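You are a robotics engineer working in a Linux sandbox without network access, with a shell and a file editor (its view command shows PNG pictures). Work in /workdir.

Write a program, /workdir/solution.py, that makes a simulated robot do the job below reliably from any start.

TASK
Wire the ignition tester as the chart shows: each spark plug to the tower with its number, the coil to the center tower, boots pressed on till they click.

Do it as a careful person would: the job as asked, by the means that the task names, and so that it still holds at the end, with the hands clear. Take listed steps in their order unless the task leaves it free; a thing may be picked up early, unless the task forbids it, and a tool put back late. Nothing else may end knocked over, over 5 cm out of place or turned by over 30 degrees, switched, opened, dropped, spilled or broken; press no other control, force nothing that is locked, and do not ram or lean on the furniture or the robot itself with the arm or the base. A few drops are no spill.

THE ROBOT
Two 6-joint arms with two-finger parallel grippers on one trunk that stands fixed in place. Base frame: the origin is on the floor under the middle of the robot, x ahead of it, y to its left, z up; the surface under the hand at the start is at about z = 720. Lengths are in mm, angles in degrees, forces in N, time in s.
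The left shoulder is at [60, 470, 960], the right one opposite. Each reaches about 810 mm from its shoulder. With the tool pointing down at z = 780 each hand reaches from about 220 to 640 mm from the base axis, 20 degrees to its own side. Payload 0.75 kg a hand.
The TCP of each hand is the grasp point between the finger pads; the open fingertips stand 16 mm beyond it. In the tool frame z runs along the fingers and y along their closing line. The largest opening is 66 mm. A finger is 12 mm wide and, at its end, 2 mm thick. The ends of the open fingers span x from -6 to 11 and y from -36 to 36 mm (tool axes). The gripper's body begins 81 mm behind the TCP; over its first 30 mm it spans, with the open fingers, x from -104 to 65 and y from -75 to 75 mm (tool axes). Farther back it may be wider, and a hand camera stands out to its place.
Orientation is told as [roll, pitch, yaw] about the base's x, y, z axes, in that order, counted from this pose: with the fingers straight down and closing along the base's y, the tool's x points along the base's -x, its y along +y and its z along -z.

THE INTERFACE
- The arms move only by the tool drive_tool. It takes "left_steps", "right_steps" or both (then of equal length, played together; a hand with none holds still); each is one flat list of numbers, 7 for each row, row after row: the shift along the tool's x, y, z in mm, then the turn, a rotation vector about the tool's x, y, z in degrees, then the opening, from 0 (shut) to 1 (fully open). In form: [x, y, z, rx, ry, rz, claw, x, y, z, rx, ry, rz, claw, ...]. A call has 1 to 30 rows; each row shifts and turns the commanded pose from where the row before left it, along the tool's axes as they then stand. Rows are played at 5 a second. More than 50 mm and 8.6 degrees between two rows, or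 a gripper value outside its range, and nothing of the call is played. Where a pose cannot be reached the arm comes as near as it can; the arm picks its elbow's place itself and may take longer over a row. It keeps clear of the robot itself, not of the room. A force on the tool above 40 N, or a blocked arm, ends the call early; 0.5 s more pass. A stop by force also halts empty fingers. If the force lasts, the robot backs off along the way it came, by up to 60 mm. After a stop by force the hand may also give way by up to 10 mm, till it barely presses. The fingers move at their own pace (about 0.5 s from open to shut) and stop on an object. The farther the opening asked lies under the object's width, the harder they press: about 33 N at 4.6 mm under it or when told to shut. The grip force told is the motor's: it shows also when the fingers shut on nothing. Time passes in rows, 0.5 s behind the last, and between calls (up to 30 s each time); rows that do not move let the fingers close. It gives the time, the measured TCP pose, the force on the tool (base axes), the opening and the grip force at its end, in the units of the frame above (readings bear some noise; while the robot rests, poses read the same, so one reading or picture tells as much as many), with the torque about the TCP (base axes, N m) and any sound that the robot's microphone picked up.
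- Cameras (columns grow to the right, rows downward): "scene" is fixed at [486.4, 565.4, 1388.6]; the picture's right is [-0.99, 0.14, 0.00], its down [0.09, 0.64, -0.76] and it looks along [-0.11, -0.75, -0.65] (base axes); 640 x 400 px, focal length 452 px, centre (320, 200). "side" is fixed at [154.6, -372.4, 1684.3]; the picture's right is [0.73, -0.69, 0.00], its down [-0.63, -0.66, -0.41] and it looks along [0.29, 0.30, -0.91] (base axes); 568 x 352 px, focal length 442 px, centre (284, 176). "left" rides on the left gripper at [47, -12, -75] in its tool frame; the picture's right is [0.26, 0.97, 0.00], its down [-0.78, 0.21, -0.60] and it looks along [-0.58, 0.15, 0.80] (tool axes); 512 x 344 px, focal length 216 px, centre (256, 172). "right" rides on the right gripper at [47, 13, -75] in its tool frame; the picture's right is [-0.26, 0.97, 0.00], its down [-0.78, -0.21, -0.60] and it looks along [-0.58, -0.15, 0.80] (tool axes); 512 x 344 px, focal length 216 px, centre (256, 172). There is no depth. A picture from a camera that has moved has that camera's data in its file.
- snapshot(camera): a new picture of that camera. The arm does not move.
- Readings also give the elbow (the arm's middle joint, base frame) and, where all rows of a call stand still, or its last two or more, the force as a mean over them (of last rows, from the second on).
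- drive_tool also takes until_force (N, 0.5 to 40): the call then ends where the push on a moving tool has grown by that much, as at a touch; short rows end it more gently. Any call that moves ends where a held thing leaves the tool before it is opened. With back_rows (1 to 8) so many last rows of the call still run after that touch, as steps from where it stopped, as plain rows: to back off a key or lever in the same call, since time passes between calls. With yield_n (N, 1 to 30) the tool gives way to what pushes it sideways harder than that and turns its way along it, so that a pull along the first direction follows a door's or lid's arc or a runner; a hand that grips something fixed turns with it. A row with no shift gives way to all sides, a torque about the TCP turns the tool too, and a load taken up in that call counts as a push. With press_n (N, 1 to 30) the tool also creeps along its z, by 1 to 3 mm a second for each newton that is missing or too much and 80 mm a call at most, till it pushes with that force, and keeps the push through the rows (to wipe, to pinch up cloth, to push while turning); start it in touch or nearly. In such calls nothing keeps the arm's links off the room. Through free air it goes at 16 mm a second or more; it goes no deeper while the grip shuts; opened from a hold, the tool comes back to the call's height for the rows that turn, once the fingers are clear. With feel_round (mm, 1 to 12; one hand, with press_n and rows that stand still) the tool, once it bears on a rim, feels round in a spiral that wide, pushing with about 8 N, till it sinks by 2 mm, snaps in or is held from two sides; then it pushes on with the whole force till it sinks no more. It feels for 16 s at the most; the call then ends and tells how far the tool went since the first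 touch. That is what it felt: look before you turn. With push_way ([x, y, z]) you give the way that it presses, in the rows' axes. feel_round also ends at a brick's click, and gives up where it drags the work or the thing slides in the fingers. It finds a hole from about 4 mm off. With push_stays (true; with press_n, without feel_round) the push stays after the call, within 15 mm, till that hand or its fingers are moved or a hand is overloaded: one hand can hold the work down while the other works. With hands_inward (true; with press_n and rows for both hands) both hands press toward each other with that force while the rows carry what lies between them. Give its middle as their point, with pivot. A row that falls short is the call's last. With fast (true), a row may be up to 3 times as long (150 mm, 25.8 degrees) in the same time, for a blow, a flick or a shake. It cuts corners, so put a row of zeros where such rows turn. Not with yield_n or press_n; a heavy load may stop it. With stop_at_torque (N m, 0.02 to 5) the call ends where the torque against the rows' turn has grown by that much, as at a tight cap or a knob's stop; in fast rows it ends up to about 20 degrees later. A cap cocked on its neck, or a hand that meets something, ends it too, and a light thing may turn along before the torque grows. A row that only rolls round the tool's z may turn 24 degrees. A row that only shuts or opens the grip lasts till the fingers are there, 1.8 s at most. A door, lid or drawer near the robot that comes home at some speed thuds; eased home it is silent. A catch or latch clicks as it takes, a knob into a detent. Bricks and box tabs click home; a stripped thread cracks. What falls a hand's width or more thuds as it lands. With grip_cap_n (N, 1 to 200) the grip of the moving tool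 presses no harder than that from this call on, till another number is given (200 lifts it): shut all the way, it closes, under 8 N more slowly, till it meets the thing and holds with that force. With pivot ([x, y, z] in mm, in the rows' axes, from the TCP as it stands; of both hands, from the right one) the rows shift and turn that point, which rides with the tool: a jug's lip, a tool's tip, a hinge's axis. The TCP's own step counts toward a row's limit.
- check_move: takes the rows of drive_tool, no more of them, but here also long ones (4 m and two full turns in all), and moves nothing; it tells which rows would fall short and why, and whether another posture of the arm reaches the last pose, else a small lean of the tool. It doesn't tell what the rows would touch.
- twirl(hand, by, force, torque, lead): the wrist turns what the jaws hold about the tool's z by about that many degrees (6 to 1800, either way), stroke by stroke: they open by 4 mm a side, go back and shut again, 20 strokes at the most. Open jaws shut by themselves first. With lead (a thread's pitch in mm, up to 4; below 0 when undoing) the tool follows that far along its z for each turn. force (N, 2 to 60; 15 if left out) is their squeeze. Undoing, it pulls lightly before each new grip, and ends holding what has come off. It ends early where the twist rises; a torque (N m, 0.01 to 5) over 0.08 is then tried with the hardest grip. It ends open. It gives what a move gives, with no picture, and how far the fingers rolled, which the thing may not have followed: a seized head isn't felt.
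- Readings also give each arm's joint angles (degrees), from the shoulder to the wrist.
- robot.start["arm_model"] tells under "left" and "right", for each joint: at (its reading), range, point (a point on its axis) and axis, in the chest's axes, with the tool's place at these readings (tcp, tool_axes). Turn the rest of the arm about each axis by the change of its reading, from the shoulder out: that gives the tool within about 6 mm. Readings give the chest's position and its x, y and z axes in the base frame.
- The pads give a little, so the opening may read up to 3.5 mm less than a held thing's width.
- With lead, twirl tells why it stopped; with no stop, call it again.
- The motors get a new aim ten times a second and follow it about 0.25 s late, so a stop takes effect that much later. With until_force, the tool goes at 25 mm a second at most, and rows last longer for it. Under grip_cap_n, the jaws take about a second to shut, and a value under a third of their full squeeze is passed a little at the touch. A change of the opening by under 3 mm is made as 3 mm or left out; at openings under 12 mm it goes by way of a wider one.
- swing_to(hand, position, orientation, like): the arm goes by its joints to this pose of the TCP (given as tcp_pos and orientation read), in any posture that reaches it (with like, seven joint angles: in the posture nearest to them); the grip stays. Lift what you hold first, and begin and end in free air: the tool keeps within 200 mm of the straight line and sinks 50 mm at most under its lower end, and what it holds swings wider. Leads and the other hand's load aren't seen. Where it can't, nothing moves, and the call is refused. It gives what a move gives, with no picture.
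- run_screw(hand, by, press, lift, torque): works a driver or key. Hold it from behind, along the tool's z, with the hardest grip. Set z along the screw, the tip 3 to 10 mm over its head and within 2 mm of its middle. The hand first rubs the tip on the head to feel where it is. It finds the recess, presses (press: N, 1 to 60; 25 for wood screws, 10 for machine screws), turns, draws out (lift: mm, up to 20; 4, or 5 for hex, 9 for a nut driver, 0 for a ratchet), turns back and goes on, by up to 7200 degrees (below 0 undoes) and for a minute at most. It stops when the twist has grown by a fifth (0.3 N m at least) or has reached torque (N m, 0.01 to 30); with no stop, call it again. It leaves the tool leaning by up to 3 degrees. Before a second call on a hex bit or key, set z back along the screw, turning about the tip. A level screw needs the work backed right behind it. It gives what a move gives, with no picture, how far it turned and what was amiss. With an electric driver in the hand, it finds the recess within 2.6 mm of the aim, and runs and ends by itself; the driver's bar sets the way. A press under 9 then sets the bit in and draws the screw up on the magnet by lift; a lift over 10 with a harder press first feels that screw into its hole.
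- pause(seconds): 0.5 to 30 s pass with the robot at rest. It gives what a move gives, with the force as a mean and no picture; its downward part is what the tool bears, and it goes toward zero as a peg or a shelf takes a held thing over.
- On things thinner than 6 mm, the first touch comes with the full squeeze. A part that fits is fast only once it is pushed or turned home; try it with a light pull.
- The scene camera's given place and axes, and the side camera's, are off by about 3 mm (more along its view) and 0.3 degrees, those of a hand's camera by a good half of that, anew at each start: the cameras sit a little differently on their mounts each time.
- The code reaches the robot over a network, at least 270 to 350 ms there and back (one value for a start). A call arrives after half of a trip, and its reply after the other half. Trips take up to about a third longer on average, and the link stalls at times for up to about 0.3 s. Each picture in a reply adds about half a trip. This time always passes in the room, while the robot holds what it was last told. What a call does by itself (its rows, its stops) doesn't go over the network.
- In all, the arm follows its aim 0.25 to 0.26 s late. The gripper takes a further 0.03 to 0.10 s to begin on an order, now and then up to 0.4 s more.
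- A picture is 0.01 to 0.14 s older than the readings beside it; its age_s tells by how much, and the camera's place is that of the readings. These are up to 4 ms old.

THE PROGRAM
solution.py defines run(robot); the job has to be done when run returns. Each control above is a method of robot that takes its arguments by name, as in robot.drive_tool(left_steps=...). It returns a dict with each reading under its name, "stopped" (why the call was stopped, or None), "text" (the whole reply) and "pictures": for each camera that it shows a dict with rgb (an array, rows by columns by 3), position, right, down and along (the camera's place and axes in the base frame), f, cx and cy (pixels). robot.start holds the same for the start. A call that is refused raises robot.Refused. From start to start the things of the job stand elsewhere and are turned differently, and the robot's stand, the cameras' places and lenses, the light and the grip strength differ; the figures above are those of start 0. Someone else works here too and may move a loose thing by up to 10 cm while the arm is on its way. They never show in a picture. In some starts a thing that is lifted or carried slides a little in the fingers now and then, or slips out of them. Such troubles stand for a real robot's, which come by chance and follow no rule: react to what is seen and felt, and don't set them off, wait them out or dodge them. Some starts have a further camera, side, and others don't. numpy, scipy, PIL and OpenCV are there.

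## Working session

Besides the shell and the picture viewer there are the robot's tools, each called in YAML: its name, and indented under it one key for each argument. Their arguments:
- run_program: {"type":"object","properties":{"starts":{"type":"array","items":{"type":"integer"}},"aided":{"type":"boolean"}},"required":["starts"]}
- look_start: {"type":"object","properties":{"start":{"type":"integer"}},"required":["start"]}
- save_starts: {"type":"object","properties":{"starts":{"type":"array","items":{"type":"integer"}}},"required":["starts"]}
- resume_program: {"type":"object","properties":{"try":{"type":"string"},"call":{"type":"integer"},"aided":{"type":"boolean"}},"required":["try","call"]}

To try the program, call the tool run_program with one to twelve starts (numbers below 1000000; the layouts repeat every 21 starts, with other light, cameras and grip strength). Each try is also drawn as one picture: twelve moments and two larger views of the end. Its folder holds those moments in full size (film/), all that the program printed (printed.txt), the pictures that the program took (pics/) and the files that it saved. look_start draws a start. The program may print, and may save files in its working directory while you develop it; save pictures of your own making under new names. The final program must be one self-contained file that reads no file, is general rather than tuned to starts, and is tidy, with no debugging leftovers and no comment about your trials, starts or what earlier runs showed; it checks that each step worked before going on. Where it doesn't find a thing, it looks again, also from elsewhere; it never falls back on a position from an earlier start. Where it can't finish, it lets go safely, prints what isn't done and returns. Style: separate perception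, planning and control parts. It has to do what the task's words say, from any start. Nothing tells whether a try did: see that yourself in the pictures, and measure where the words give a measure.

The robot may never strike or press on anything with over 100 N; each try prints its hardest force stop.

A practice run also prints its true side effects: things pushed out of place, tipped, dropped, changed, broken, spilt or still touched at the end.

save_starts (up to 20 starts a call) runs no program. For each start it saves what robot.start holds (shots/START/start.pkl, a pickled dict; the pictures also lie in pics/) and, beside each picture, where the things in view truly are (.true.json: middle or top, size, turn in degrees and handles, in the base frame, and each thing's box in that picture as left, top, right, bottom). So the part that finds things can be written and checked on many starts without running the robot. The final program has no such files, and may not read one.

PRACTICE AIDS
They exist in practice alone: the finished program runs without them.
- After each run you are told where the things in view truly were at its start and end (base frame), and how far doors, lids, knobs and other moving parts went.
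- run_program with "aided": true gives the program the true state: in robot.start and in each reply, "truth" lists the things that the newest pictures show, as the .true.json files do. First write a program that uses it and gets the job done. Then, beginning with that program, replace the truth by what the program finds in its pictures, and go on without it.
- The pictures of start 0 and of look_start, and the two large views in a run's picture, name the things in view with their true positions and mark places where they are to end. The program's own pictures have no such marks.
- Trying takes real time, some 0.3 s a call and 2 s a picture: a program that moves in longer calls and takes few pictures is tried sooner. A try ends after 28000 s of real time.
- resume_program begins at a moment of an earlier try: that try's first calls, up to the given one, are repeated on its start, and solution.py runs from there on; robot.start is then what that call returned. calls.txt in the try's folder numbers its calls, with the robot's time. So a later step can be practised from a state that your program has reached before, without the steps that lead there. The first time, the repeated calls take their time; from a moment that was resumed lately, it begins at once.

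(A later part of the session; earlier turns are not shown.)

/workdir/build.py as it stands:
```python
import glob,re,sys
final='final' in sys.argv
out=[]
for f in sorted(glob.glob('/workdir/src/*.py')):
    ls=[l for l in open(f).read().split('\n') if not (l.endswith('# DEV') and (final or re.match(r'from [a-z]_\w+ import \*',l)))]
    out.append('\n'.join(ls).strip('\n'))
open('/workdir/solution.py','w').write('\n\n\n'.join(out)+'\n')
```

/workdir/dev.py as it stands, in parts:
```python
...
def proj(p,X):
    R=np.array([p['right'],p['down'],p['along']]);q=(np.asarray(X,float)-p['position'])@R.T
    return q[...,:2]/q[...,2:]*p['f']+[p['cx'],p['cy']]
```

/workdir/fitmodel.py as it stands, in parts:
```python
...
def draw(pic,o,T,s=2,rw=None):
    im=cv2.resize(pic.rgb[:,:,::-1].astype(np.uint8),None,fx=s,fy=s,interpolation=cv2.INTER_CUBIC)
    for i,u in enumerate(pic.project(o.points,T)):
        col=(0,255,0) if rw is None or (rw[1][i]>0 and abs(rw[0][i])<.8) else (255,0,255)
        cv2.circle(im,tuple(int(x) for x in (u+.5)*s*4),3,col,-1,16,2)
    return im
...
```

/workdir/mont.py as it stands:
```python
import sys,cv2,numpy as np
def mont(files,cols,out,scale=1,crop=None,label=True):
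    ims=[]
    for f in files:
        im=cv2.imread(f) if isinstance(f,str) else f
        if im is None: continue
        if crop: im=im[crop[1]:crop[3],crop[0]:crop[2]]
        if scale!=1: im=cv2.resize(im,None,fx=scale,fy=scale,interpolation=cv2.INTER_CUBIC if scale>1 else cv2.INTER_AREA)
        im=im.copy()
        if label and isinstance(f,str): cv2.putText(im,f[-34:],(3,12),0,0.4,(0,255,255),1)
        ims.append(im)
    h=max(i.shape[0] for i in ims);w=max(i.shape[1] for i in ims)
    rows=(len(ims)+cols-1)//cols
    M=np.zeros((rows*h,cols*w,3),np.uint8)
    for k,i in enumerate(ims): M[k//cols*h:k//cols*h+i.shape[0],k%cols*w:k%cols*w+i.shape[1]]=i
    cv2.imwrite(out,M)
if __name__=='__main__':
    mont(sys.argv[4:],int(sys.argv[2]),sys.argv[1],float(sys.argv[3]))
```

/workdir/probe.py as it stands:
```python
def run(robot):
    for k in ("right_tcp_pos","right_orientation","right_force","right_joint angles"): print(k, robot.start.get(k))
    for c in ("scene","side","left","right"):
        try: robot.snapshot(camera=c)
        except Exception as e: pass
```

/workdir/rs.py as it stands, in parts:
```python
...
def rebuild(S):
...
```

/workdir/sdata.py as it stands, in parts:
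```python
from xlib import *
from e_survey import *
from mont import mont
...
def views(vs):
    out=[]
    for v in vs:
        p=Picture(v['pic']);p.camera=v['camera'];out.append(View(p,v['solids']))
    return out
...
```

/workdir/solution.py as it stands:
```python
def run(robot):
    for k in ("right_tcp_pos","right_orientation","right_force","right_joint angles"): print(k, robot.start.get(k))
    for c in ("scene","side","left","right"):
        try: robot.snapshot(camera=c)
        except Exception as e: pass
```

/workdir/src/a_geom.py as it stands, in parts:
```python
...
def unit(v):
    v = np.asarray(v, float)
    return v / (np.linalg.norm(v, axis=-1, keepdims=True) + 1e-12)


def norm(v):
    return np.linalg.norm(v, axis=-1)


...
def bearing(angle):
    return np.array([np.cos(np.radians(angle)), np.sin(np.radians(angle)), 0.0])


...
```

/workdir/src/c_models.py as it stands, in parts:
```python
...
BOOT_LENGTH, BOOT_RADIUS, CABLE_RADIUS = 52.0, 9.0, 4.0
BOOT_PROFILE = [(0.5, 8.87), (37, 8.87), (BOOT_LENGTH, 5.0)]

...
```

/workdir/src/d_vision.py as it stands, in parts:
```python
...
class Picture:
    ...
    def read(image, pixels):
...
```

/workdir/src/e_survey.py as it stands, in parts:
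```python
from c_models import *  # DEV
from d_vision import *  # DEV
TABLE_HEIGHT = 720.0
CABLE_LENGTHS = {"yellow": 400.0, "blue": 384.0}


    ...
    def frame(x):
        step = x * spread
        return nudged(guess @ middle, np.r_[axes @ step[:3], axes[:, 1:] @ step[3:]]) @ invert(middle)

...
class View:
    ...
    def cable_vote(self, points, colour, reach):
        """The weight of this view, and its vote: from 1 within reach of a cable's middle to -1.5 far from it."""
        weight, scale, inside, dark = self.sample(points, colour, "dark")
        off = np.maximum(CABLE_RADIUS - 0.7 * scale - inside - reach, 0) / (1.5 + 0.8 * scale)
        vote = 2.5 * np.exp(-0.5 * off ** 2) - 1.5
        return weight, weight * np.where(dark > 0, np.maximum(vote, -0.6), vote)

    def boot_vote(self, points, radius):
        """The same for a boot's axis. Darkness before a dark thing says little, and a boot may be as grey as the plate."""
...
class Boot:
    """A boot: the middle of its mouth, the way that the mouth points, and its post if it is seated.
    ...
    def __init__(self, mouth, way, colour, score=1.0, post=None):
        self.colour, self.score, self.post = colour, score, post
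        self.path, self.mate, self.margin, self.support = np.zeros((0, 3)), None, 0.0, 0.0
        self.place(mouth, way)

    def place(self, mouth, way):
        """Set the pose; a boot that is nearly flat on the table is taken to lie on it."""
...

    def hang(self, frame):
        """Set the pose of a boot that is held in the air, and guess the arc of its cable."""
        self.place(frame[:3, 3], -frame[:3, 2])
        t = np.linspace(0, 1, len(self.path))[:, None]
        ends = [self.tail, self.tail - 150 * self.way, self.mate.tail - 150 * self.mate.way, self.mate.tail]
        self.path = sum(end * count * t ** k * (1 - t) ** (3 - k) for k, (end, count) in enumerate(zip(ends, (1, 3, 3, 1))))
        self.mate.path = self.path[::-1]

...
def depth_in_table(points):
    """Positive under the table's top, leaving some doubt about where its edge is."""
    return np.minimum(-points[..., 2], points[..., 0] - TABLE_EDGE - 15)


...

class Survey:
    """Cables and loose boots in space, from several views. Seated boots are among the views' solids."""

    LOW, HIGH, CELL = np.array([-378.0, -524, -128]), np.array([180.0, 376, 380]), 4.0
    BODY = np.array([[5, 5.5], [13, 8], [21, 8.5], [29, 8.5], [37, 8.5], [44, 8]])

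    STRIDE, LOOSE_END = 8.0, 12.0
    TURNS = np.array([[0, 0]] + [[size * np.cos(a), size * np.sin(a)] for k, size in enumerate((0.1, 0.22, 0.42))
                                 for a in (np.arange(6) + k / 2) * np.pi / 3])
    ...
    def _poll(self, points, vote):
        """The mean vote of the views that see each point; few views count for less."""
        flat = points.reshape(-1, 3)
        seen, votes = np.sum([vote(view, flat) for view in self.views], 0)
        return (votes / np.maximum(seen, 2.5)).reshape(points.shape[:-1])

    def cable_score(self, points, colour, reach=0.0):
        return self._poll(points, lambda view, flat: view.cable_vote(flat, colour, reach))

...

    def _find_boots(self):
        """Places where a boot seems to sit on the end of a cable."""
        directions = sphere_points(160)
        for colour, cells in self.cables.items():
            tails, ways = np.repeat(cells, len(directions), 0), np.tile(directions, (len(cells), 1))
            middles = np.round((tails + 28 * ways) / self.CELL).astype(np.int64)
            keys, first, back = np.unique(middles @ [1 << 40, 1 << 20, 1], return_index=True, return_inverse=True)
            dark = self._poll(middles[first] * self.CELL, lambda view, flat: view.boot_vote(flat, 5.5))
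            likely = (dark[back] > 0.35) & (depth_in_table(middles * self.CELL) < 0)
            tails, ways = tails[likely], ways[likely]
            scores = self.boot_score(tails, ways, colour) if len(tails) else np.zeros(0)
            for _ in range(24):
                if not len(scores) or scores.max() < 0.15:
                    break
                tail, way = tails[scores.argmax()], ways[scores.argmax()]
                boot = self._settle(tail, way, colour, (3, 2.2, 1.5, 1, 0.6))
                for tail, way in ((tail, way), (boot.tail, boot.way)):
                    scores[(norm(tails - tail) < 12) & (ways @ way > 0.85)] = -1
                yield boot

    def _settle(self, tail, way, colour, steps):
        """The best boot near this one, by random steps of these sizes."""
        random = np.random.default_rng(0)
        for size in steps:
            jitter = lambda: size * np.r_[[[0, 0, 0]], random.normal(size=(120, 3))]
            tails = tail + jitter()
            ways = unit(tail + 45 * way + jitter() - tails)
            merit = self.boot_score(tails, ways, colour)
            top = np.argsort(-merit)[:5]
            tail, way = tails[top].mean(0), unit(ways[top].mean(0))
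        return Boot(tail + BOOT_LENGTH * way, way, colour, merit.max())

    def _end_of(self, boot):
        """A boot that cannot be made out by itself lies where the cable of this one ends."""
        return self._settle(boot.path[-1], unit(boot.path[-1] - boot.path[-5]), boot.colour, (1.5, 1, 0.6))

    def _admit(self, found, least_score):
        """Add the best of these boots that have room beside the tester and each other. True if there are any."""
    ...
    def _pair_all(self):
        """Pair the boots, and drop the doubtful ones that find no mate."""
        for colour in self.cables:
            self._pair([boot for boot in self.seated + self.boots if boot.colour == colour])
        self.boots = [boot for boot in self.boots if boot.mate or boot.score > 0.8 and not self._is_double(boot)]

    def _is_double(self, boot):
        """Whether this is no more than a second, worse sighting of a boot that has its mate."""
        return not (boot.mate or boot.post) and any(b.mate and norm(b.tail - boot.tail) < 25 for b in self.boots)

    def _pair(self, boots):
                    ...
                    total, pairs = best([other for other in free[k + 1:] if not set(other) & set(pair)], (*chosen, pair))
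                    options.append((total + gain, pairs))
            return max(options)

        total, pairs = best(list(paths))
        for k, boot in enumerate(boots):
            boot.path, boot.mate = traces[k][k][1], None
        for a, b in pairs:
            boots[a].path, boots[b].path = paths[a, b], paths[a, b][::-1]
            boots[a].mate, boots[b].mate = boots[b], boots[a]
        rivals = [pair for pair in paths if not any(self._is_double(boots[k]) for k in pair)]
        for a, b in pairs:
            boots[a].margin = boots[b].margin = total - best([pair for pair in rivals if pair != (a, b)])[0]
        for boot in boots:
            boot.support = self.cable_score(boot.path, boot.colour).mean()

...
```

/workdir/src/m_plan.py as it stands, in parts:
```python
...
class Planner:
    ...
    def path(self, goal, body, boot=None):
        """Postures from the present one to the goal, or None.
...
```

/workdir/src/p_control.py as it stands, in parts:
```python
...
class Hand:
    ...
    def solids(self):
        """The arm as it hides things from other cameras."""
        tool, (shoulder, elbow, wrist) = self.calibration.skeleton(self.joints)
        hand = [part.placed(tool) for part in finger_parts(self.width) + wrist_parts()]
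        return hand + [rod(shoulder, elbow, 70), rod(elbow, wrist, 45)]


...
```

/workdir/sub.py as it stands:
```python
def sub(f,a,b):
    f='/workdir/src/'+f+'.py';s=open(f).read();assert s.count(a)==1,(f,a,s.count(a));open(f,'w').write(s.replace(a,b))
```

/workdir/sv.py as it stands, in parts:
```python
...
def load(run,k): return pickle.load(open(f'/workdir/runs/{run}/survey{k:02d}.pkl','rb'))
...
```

View /workdir/v/m.png

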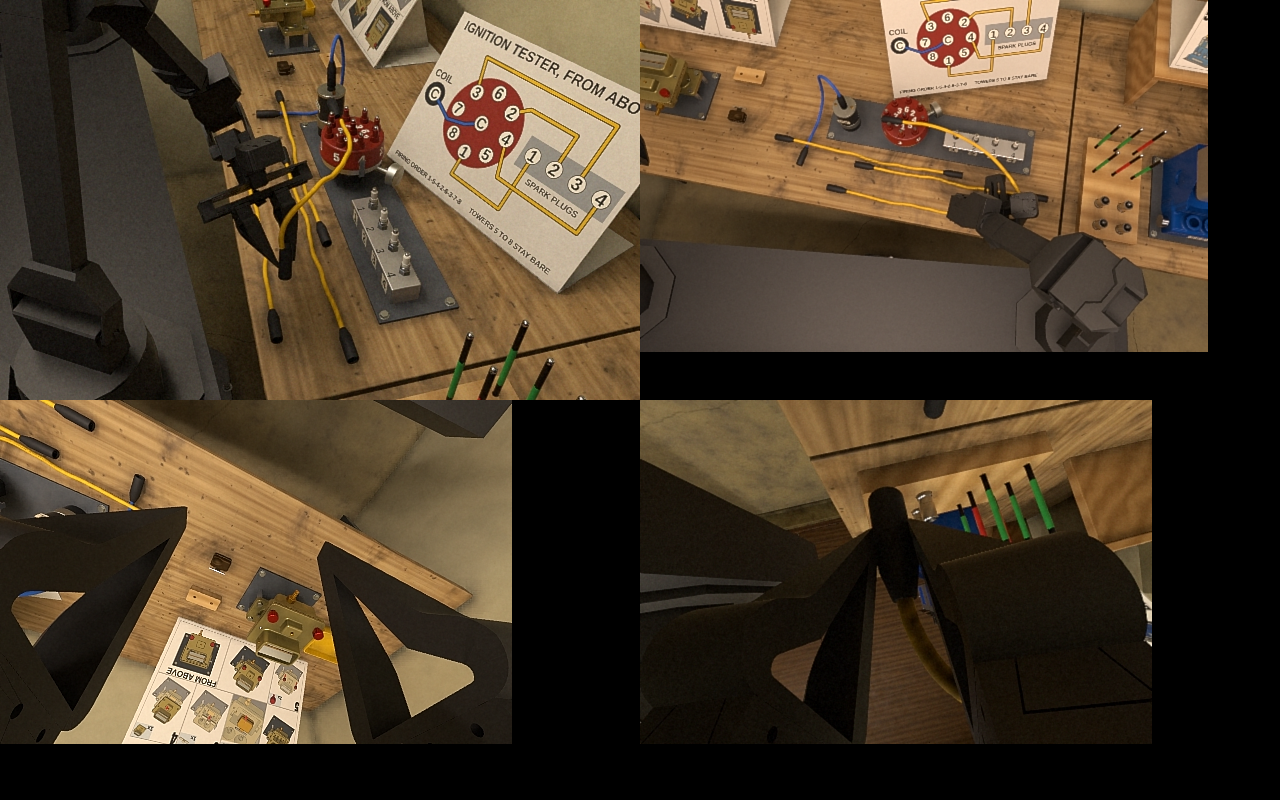

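resume_program:
  try: "018_start37"
  call: 243

```text
start 37: the program ran to its end; ended at 466 s after 4 calls; force stops 2, the hardest at 40 N; side effects: ig feed is still touched; picture: runs/020_start37/film.png
truly, at the start (base frame, mm): plug lead middle [378.0, -273.0, 725.0]; lead boot middle [389.0, -49.0, 729.0], turned -3.0 degrees; lead boot middle [365.0, -497.0, 729.0], turned -3.0 degrees; plug lead middle [425.0, -190.0, 725.0]; lead boot middle [429.0, 34.0, 729.0], turned -1.0 degrees; lead boot middle [419.0, -414.0, 729.0], turned -1.0 degrees; plug lead middle [459.0, -263.0, 725.0]; lead boot middle [460.0, -39.0, 729.0], turned 0.0 degrees; lead boot middle [456.0, -487.0, 729.0], turned -1.0 degrees; plug lead middle [483.0, -186.0, 725.0]; lead boot middle [482.0, 38.0, 729.0], turned -1.0 degrees; lead boot middle [493.0, -410.0, 729.0], turned 3.0 degrees; coil lead middle [587.0, 67.0, 816.0]; lead boot middle [576.0, 2.0, 865.0], turned -91.0 degrees; lead boot middle [465.0, 100.0, 729.0], turned -93.0 degrees; dented float middle [547.0, 303.0, 730.0], turned -91.0 degrees
truly, at the end (base frame, mm): plug lead middle [378.0, -273.0, 725.0]; lead boot middle [389.0, -49.0, 729.0], turned -3.0 degrees; lead boot middle [365.0, -497.0, 729.0], turned -3.0 degrees; plug lead middle [596.0, -252.0, 932.0]; lead boot middle [605.0, -118.0, 860.0], turned 96.0 degrees; lead boot middle [568.0, -378.0, 807.0], turned -135.0 degrees; plug lead middle [591.0, -262.0, 947.0]; lead boot middle [603.0, -180.0, 860.0], turned 63.0 degrees; lead boot middle [569.0, -328.0, 806.0], turned -142.0 degrees; plug lead middle [491.0, -167.0, 725.0]; lead boot middle [482.0, 56.0, 729.0], turned 6.0 degrees; lead boot middle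 [491.0, -391.0, 729.0], turned -1.0 degrees; coil lead middle [519.0, -101.0, 901.0]; lead boot middle [576.0, 1.0, 865.0], turned -88.0 degrees; lead boot middle [572.0, -149.0, 860.0], turned -2.0 degrees; thumb screw middle [530.0, 423.0, 844.0], turned -91.0 degrees
right_tcp_pos [535.7, -128.7, 868.6]
right_orientation [-4.5, -33.2, -13.9]
right_force [3.3, -2.4, 0.3]
right_joint angles [45.7, 44.1, 0.0, 65.2, 144.6, -61.8, -104.4]
```

```bash
cd /workdir && python -c "
import cv2,glob
from mont import mont
fs=sorted(glob.glob('runs/020_start37/pics/*.png'))[-4:];print(fs)
ims=[cv2.imread(f) for f in fs]
ims=[(255*(i/255.)**0.6).astype('uint8') for i in ims]
mont(ims,2,'v/m.png',1.3)"
```

```text
['runs/020_start37/pics/286_scene.png', 'runs/020_start37/pics/287_side.png', 'runs/020_start37/pics/288_left.png', 'runs/020_start37/pics/289_right.png']
```

View /workdir/v/m.png

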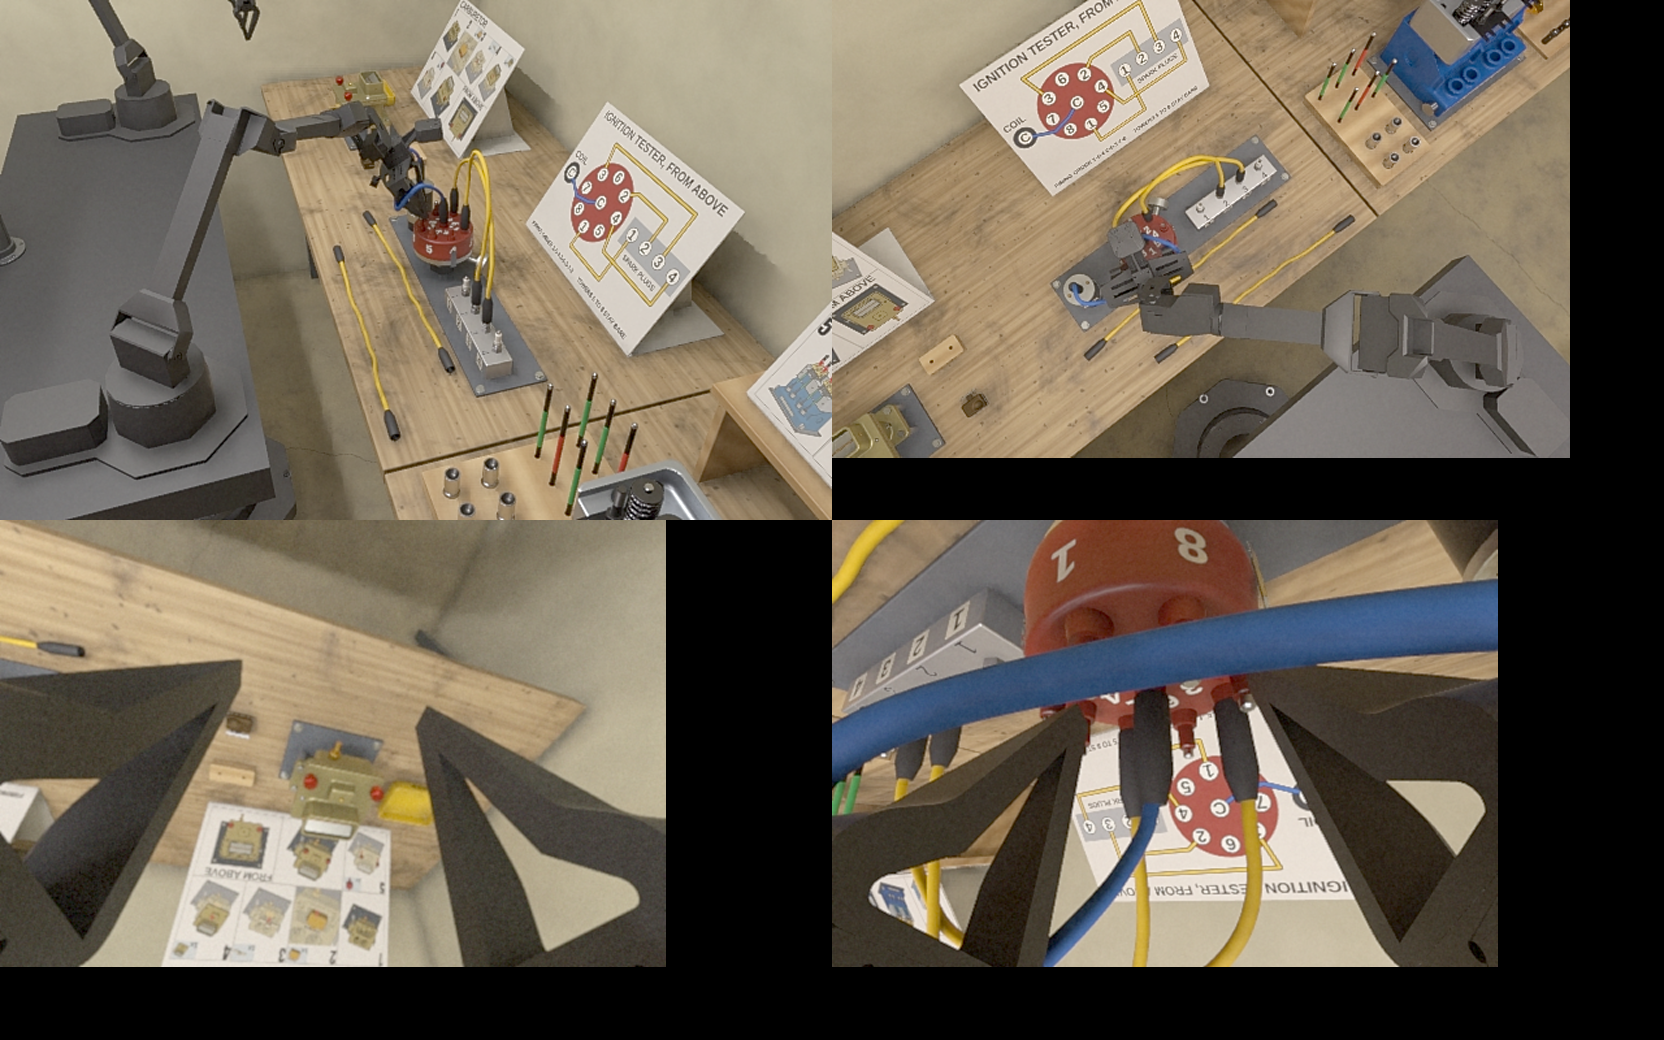

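```bash
cd /workdir; awk '$0 ~ / 39[6-9]\./' runs/018_start37/calls.txt; awk '$0 ~ / (48[6-9]|50[6-9])\./' runs/018_start6/calls.txt
```

```text
207 398.2 s drive_tool
208 398.6 s snapshot
241 488.5 s drive_tool
242 488.9 s snapshot
245 508.0 s drive_tool
246 508.4 s snapshot
```

resume_program:
  try: "018_start37"
  call: 207

```text
start 37: the program ran to its end; ended at 401 s after 4 calls; force stops 0; side effects: ig feed is still touched; picture: runs/021_start37/film.png
truly, at the start (base frame, mm): plug lead middle [378.0, -273.0, 725.0]; lead boot middle [389.0, -49.0, 729.0], turned -3.0 degrees; lead boot middle [365.0, -497.0, 729.0], turned -3.0 degrees; plug lead middle [425.0, -190.0, 725.0]; lead boot middle [429.0, 34.0, 729.0], turned -1.0 degrees; lead boot middle [419.0, -414.0, 729.0], turned -1.0 degrees; plug lead middle [459.0, -263.0, 725.0]; lead boot middle [460.0, -39.0, 729.0], turned 0.0 degrees; lead boot middle [456.0, -487.0, 729.0], turned -1.0 degrees; plug lead middle [483.0, -186.0, 725.0]; lead boot middle [482.0, 38.0, 729.0], turned -1.0 degrees; lead boot middle [493.0, -410.0, 729.0], turned 3.0 degrees; coil lead middle [587.0, 67.0, 816.0]; lead boot middle [576.0, 2.0, 865.0], turned -91.0 degrees; lead boot middle [465.0, 100.0, 729.0], turned -93.0 degrees; dented float middle [547.0, 303.0, 730.0], turned -91.0 degrees
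truly, at the end (base frame, mm): plug lead middle [378.0, -273.0, 725.0]; lead boot middle [389.0, -49.0, 729.0], turned -3.0 degrees; lead boot middle [365.0, -497.0, 729.0], turned -3.0 degrees; plug lead middle [596.0, -252.0, 932.0]; lead boot middle [605.0, -118.0, 860.0], turned 96.0 degrees; lead boot middle [568.0, -378.0, 807.0], turned -135.0 degrees; plug lead middle [591.0, -262.0, 947.0]; lead boot middle [603.0, -180.0, 860.0], turned 63.0 degrees; lead boot middle [569.0, -328.0, 806.0], turned -142.0 degrees; plug lead middle [491.0, -167.0, 725.0]; lead boot middle [482.0, 56.0, 729.0], turned 6.0 degrees; lead boot middle [491.0, -391.0, 729.0], turned -1.0 degrees; coil lead middle [541.0, -33.0, 918.0]; lead boot middle [576.0, 2.0, 865.0], turned -91.0 degrees; lead boot middle [415.0, -53.0, 940.0], turned 92.0 degrees; dented float middle [547.0, 303.0, 730.0], turned -91.0 degrees
right_tcp_pos [406.6, -112.5, 975.4]
right_orientation [29.8, 5.9, 32.5]
right_force [-13.6, -9.7, -2.0]
right_joint angles [34.3, 30.9, 0.0, 66.7, 30.0, 87.7, 0.7]
```

resume_program:
  try: "018_start6"
  call: 245

```text
start 6: the program ran to its end; ended at 511 s after 4 calls; force stops 1, the hardest at 62 N; side effects: ig feed is still touched; picture: runs/022_start6/film.png
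truly, at the start (base frame, mm): plug lead middle [311.0, -152.0, 725.0]; lead boot middle [344.0, 69.0, 729.0], turned -9.0 degrees; lead boot middle [275.0, -373.0, 729.0], turned -9.0 degrees; plug lead middle [367.0, -114.0, 725.0]; lead boot middle [398.0, 108.0, 729.0], turned -8.0 degrees; lead boot middle [333.0, -336.0, 729.0], turned -8.0 degrees; plug lead middle [384.0, -217.0, 725.0]; lead boot middle [408.0, 6.0, 729.0], turned -6.0 degrees; lead boot middle [361.0, -439.0, 729.0], turned -6.0 degrees; plug lead middle [430.0, 1.0, 727.0]; lead boot middle [469.0, 221.0, 731.0], turned -25.0 degrees; lead boot middle [406.0, -222.0, 729.0], turned -4.0 degrees; coil lead middle [544.0, 120.0, 816.0]; lead boot middle [528.0, 55.0, 865.0], turned -96.0 degrees; lead boot middle [425.0, 163.0, 729.0], turned -98.0 degrees; green-banded pushrod middle [436.0, -575.0, 809.0], turned -96.0 degrees
truly, at the end (base frame, mm): plug lead middle [311.0, -152.0, 725.0]; lead boot middle [344.0, 69.0, 729.0], turned -9.0 degrees; lead boot middle [275.0, -373.0, 729.0], turned -9.0 degrees; plug lead middle [528.0, -196.0, 930.0]; lead boot middle [545.0, -66.0, 860.0], turned 44.0 degrees; lead boot middle [485.0, -322.0, 807.0], turned 145.0 degrees; plug lead middle [523.0, -207.0, 947.0]; lead boot middle [538.0, -128.0, 860.0], turned 82.0 degrees; lead boot middle [491.0, -272.0, 807.0], turned -144.0 degrees; plug lead middle [368.0, -70.0, 780.0]; lead boot middle [386.0, -54.0, 937.0], turned 70.0 degrees; lead boot middle [413.0, -245.0, 729.0], turned 18.0 degrees; coil lead middle [481.0, 23.0, 915.0]; lead boot middle [528.0, 55.0, 865.0], turned -96.0 degrees; lead boot middle [351.0, -38.0, 892.0], turned 134.0 degrees; wiring chart middle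 [745.0, -237.0, 853.0], turned -78.0 degrees
right_tcp_pos [331.7, -71.7, 956.3]
right_orientation [16.5, -6.1, 30.1]
right_force [-6.7, -9.1, -0.4]
right_joint angles [50.2, 18.6, 0.0, 86.6, 14.9, 64.2, 13.9]
```

```bash
cd /workdir && python build.py && python -c "
import cv2,glob
from mont import mont
ims=[]
for r in ('021_start37','022_start6'):
    fs=sorted(glob.glob('runs/%s/pics/*.png'%r))[-4:];print(fs)
    ims+=[cv2.imread(f) for f in fs if 'side' not in f]
ims=[(255*(i/255.)**0.7).astype('uint8') for i in ims]
mont(ims,3,'v/m.png',0.9)"
```

```text
['runs/021_start37/pics/248_scene.png', 'runs/021_start37/pics/249_side.png', 'runs/021_start37/pics/250_left.png', 'runs/021_start37/pics/251_right.png']
['runs/022_start6/pics/290_scene.png', 'runs/022_start6/pics/291_side.png', 'runs/022_start6/pics/292_left.png', 'runs/022_start6/pics/293_right.png']
```

View /workdir/v/m.png

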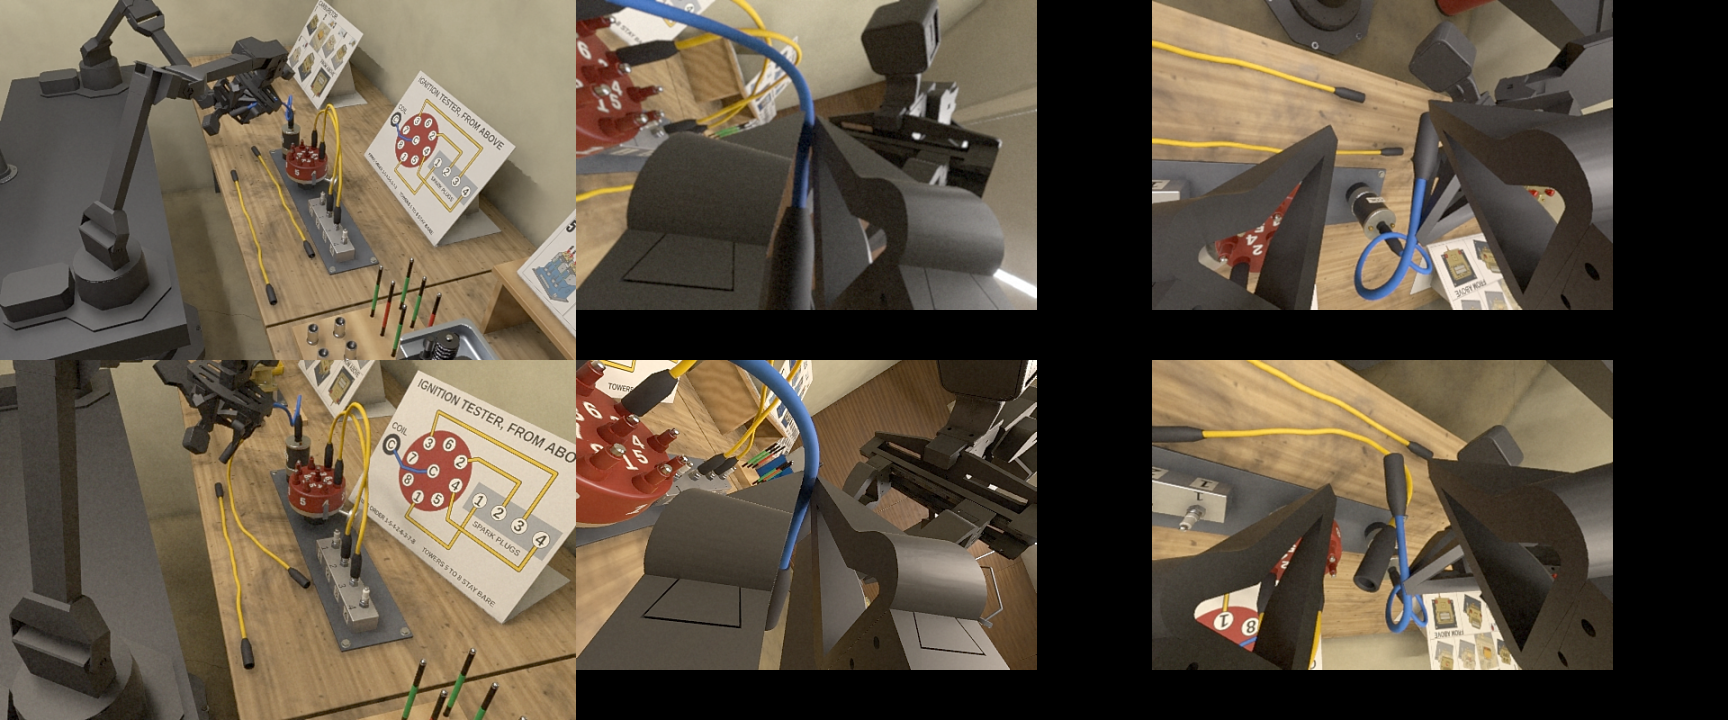

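```bash
cd /workdir && cat sub.py && cat > ed1.py <<'E'
from sub import sub
import re
s=open('src/e_survey.py').read()
a=s.index('class Survey:');b=s.index('    def _find_boots(self):')
new='''class Evidence:
    """Judges by several views whether a cable or a boot is in some place."""

    BODY = np.array([[5, 5.5], [13, 8], [21, 8.5], [29, 8.5], [37, 8.5], [44, 8]])

    def __init__(self, views):
        self.views = views

    def poll(self, points, vote):
        """The mean vote of the views that see each point; few views count for less."""
        flat = points.reshape(-1, 3)
        seen, votes = np.sum([vote(view, flat) for view in self.views], 0)
        return (votes / np.maximum(seen, 2.5)).reshape(points.shape[:-1])

    def cable_score(self, points, colour, reach=0.0):
        return self.poll(points, lambda view, flat: view.cable_vote(flat, colour, reach))

    def boot_score(self, tails, ways, colour):
        """How well a dark body ahead of each tail and a cable behind it agree with the views."""
        body = tails[:, None] + self.BODY[:, :1] * ways[:, None]
        radii = np.tile(self.BODY[:, 1], len(tails))
        dark = self.poll(body, lambda view, flat: view.boot_vote(flat, radii)).mean(1)
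        cable = self.cable_score(tails[:, None] - np.array([[4], [9], [15]]) * ways[:, None], colour, 0.7).mean(1)
        mouths = tails + BOOT_LENGTH * ways
        lowest = [mouths - np.outer(BOOT_RADIUS * norm(ways[:, :2]) - 1.5, EZ), tails - 4 * EZ]
        return 0.65 * dark + 0.35 * cable - 0.1 * np.maximum(depth_in_table(np.array(lowest)), 0).sum(0)

    def settle(self, tail, way, colour, steps=(3, 2.2, 1.5, 1, 0.6)):
        """The best boot near this one, by random steps of these sizes."""
        random = np.random.default_rng(0)
        for size in steps:
            shifts, swings = size * np.concatenate([np.zeros((2, 1, 3)), random.normal(size=(2, 120, 3))], 1)
            tails = tail + shifts
            ways = unit(tail + 45 * way + swings - tails)
            merit = self.boot_score(tails, ways, colour)
            top = np.argsort(-merit)[:5]
            tail, way = tails[top].mean(0), unit(ways[top].mean(0))
        return Boot(tail + BOOT_LENGTH * way, way, colour, merit.max())

    def dangling(self, pinch, way, length, colour):
        """The boot at the end of a piece of cable that leaves the pinch about this way and is about so long."""
        random = np.random.default_rng(0)
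        ways = unit(way + random.normal(0, 0.3, (6000, 3)))
        lengths = np.abs(random.normal(length, 10, (6000, 1)))
        tails = pinch + unit(way + 2 * ways) * lengths + random.normal(0, 3, ways.shape)
        likely = np.argsort(-self.boot_score(tails, ways, colour))[:6]
        return max((self.settle(tails[k], ways[k], colour) for k in likely), key=lambda boot: boot.score)


class Survey(Evidence):
    """All cables and loose boots in space. Seated boots are among the views' solids."""

    LOW, HIGH, CELL = np.array([-378.0, -524, -128]), np.array([180.0, 376, 380]), 4.0
    STRIDE, LOOSE_END = 8.0, 12.0
    TURNS = np.array([[0, 0]] + [size * bearing(30 * k + angle)[:2] for k, size in enumerate((0.1, 0.22, 0.42))
                                 for angle in range(0, 360, 60)])

    def __init__(self, views, seated):
        super().__init__(views)
        self.seated, self.boots = seated, []
        self.cables = self._carve()
        self._admit(self._find_boots(), 0.5)
        self._pair_all()
        lone = [boot for boot in seated + self.boots if boot.mate is None and boot.support > 0.6]
        if self._admit([self._end_of(boot) for boot in lone], 0.1):
            self._pair_all()
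        for colour in self.cables:
            self._pair_rest(colour)

    def _carve(self):
        """For each colour the cells of a grid that look like cable from all sides."""
        axes = [np.arange(a, b, 3 * self.CELL, dtype=np.float32) for a, b in zip(self.LOW + self.CELL, self.HIGH)]
        coarse = np.stack(np.meshgrid(*axes), -1).reshape(-1, 3)
        coarse = coarse[depth_in_table(coarse) < 0]
        around = np.stack(np.meshgrid(*[[-self.CELL, 0, self.CELL]] * 3), -1).reshape(-1, 3)
        cables = {}
        for colour in LEAD_COUNTS:
            cells = (coarse[self.cable_score(coarse, colour, 9.0) > 0.55][:, None] + around).reshape(-1, 3)
            cables[colour] = cells[self.cable_score(cells, colour, 1.5) > 0.65]
        return cables

'''
s=s[:a]+new+s[b:]
a=s.index('    def _settle(self');b=s.index('    def _end_of(')
s=s[:a]+s[b:]
s=s.replace('self._settle(tail, way, colour, (3, 2.2, 1.5, 1, 0.6))','self.settle(tail, way, colour)').replace('self._settle(','self.settle(').replace('self._poll(','self.poll(')
open('src/e_survey.py','w').write(s)
sub('e_survey','CABLE_LENGTHS = {"yellow": 400.0, "blue": 384.0}\n','')
sub('c_models','BOOT_PROFILE = ','LEAD_COUNTS, CABLE_LENGTHS = {"yellow": 4, "blue": 1}, {"yellow": 400.0, "blue": 384.0}\nBOOT_PROFILE = ')
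sub('e_survey','''    def _is_double(self, boot):''','''    def _pair_rest(self, colour):
        """The last two boots of a full set belong together. Else a hidden boot ends a half-seated lead."""
        boots = [boot for boot in self.seated + self.boots if boot.colour == colour]
        paired = [boot for boot in boots if boot.mate]
        lone = [boot for boot in boots if not boot.mate and (boot.post or boot.support > 0.7)]
        if len(lone) == 2 and len(paired) + 2 == 2 * LEAD_COUNTS[colour]:
            worse, better = sorted(lone, key=lambda boot: boot.support + (not boot.post))
            better.join(worse, better.path, min((boot.margin for boot in paired), default=self.LOOSE_END))
            worse.support = better.support
        for boot in lone:
            if boot.post and not boot.mate and boot.support > 0.6:
                self.boots.append(self._end_of(boot))
                boot.join(self.boots[-1], boot.path, 0.0)

    def _is_double(self, boot):''')
sub('e_survey','''            boots[a].path, boots[b].path = paths[a, b], paths[a, b][::-1]
            boots[a].mate, boots[b].mate = boots[b], boots[a]
''','''            boots[a].join(boots[b], paths[a, b], 0.0)
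''')
sub('e_survey','''    def hang(self, frame):
        """Set the pose of a boot that is held in the air, and guess the arc of its cable."""
        self.place(frame[:3, 3], -frame[:3, 2])
''','''    def join(self, mate, path, margin):
        self.mate, self.path, self.margin = mate, path, margin
        mate.mate, mate.path, mate.margin = self, path[::-1], margin

    def hang(self, frame):
        """Set the pose of a boot that is held in the air, and guess the arc of its cable."""
        self.place(frame[:3, 3], -frame[:3, 2])
        self.held_from = frame[:3, 1]
''')
sub('e_survey','''        self.colour, self.score, self.post = colour, score, post
''','''        self.colour, self.score, self.post, self.held_from = colour, score, post, None
''')
E
python ed1.py && python build.py && export OMP_NUM_THREADS=1 OPENBLAS_NUM_THREADS=1 && python rs.py 018_start6:1,6,7,8,11,12,13,14,15,21 2>&1 | cut -c1-250
```

```text
def sub(f,a,b):
    f='/workdir/src/'+f+'.py';s=open(f).read();assert s.count(a)==1,(f,a,s.count(a));open(f,'w').write(s.replace(a,b))
start6 1 4.8s paired 9/9 min score 0.16 min margin 0 anchor [] blue 0 odd []
start6 6 5.8s paired 5/5 min score 0.61 min margin 10 anchor [] blue 10 odd []
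start6 7 3.2s paired 5/5 min score 0.78 min margin 9 anchor [] blue 12 odd []
start6 8 4.0s paired 5/5 min score 0.75 min margin 9 anchor [] blue 12 odd []
start6 11 3.4s paired 4/4 min score 0.82 min margin 6 anchor [('plug 4', [-75.0, -43.0, 26.0], 6, 0.96)] blue 12 odd []
start6 12 3.3s paired 3/3 min score 0.76 min margin 9 anchor [] blue 12 odd []
start6 13 2.6s paired 2/2 min score -3.36 min margin 0 anchor [('plug 1', [-14.0, 27.0, -9.0], 0, 0.77)] blue 12 odd []
start6 14 4.2s paired 2/2 min score -3.59 min margin 0 anchor [('plug 1', [-13.0, 22.0, -12.0], 0, 0.8)] blue 2 odd []
start6 15 5.3s paired 2/2 min score -2.09 min margin 0 anchor [('plug 1', [-22.0, -16.0, -2.0], 0, 0.76)] blue 12 odd []
start6 21 5.3s paired 2/2 min score -3.61 min margin 0 anchor [('plug 1', [-14.0, 17.0, -12.0], 0, 0.76)] blue 12 odd []
```

```bash
cd /workdir && export OMP_NUM_THREADS=1 OPENBLAS_NUM_THREADS=1 && cat > t35.py <<'E'
from rs import *
S=load('018_start6',7);V,seated=rebuild(S);sv=Survey(V,seated)
c=sv.cables['blue'];c=c[c[:,2]>165]
for z in range(166,300,8):
    k=c[(c[:,2]>=z)&(c[:,2]<z+8)]
    if len(k): print(z,sorted({(int(x//8*8),int(y//8*8)) for x,y,_ in k}))
b=[b for b in sv.boots if b.colour=='blue'][0]
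print(np.c_[b.path,sv.cable_score(b.path,'blue')*10][-22::2].round().astype(int).tolist())
P=np.array([[0,150,z] for z in range(175,260,10)],float)
for v in V: w,x=v.cable_vote(P,'blue',0);print((w*10).round().astype(int),(x*10).round().astype(int))
ims=[]
for v in S['views']:
    q=proj(v,[0,150,220]).astype(int);im=np.pad(draw(v,seated+sv.boots,3.0),((300,300),(300,300),(0,0)));q=np.clip(q*3+300,200,2000);ims.append(im[q[1]-180:q[1]+180,q[0]-180:q[0]+180])
mont([i for i in ims if i.size],4,'v/m.png')
E
python t35.py
```

```text
166 [(-8, 144), (-8, 176), (0, 144), (0, 176), (0, 184), (8, 176)]
174 [(-16, 144), (-8, 144), (-8, 152), (-8, 176), (0, 144), (0, 152), (0, 176), (0, 184), (8, 176), (8, 184)]
182 [(-16, 144), (-8, 144), (-8, 152), (0, 144), (0, 152), (0, 176), (0, 184), (8, 176), (8, 184)]
190 [(-8, 144), (-8, 152), (0, 144), (0, 152), (0, 160), (0, 168), (0, 176), (8, 160), (8, 168), (8, 176)]
198 [(-8, 152), (-8, 160), (-8, 168), (0, 152), (0, 160), (0, 168), (0, 176), (8, 160), (8, 168), (8, 176)]
206 [(-8, 160), (-8, 168), (0, 160), (0, 168)]
[[-29, 120, 105, 10], [-24, 132, 114, 10], [-19, 144, 123, 10], [-14, 156, 132, 10], [-7, 167, 141, 9], [-2, 175, 154, 9], [3, 180, 168, 8], [7, 181, 184, 9], [6, 176, 199, 10], [-3, 170, 210, 4], [-16, 163, 217, 1]]
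[0 0 0 0 0 0 0 0 0] [0 0 0 0 0 0 0 0 0]
[0 0 0 0 0 0 0 0 0] [0 0 0 0 0 0 0 0 0]
[4 5 5 5 5 5 6 6 6] [ 4  5  5  5  0 -8 -8 -9 -9]
[10 10 10 10 10 10 10 10 10] [  4   8  -5 -15 -15 -15 -15 -15 -15]
[ 9  9  9  9  9 10 10 10 10] [  7   9   6 -13 -14 -14 -15 -15 -15]
[0 0 0 0 0 0 0 0 0] [0 0 0 0 0 0 0 0 0]
[ 0 10 10 10  0  0  0  0  0] [ 0 -2 10  9  0  0  0  0  0]
[7 8 8 8 8 8 8 8 9] [  5   7   7   8   6  -2  -9 -12 -13]Traceback (most recent call last):
  File "/workdir/t35.py", line 13, in <module>
    q=proj(v,[0,150,220]).astype(int);im=np.pad(draw(v,seated+sv.boots,3.0),((300,300),(300,300),(0,0)));q=np.clip(q*3+300,200,2000);ims.append(im[q[1]-180:q[1]+180,q[0]-180:q[0]+180])
      ^^^^
NameError: name 'proj' is not defined
```

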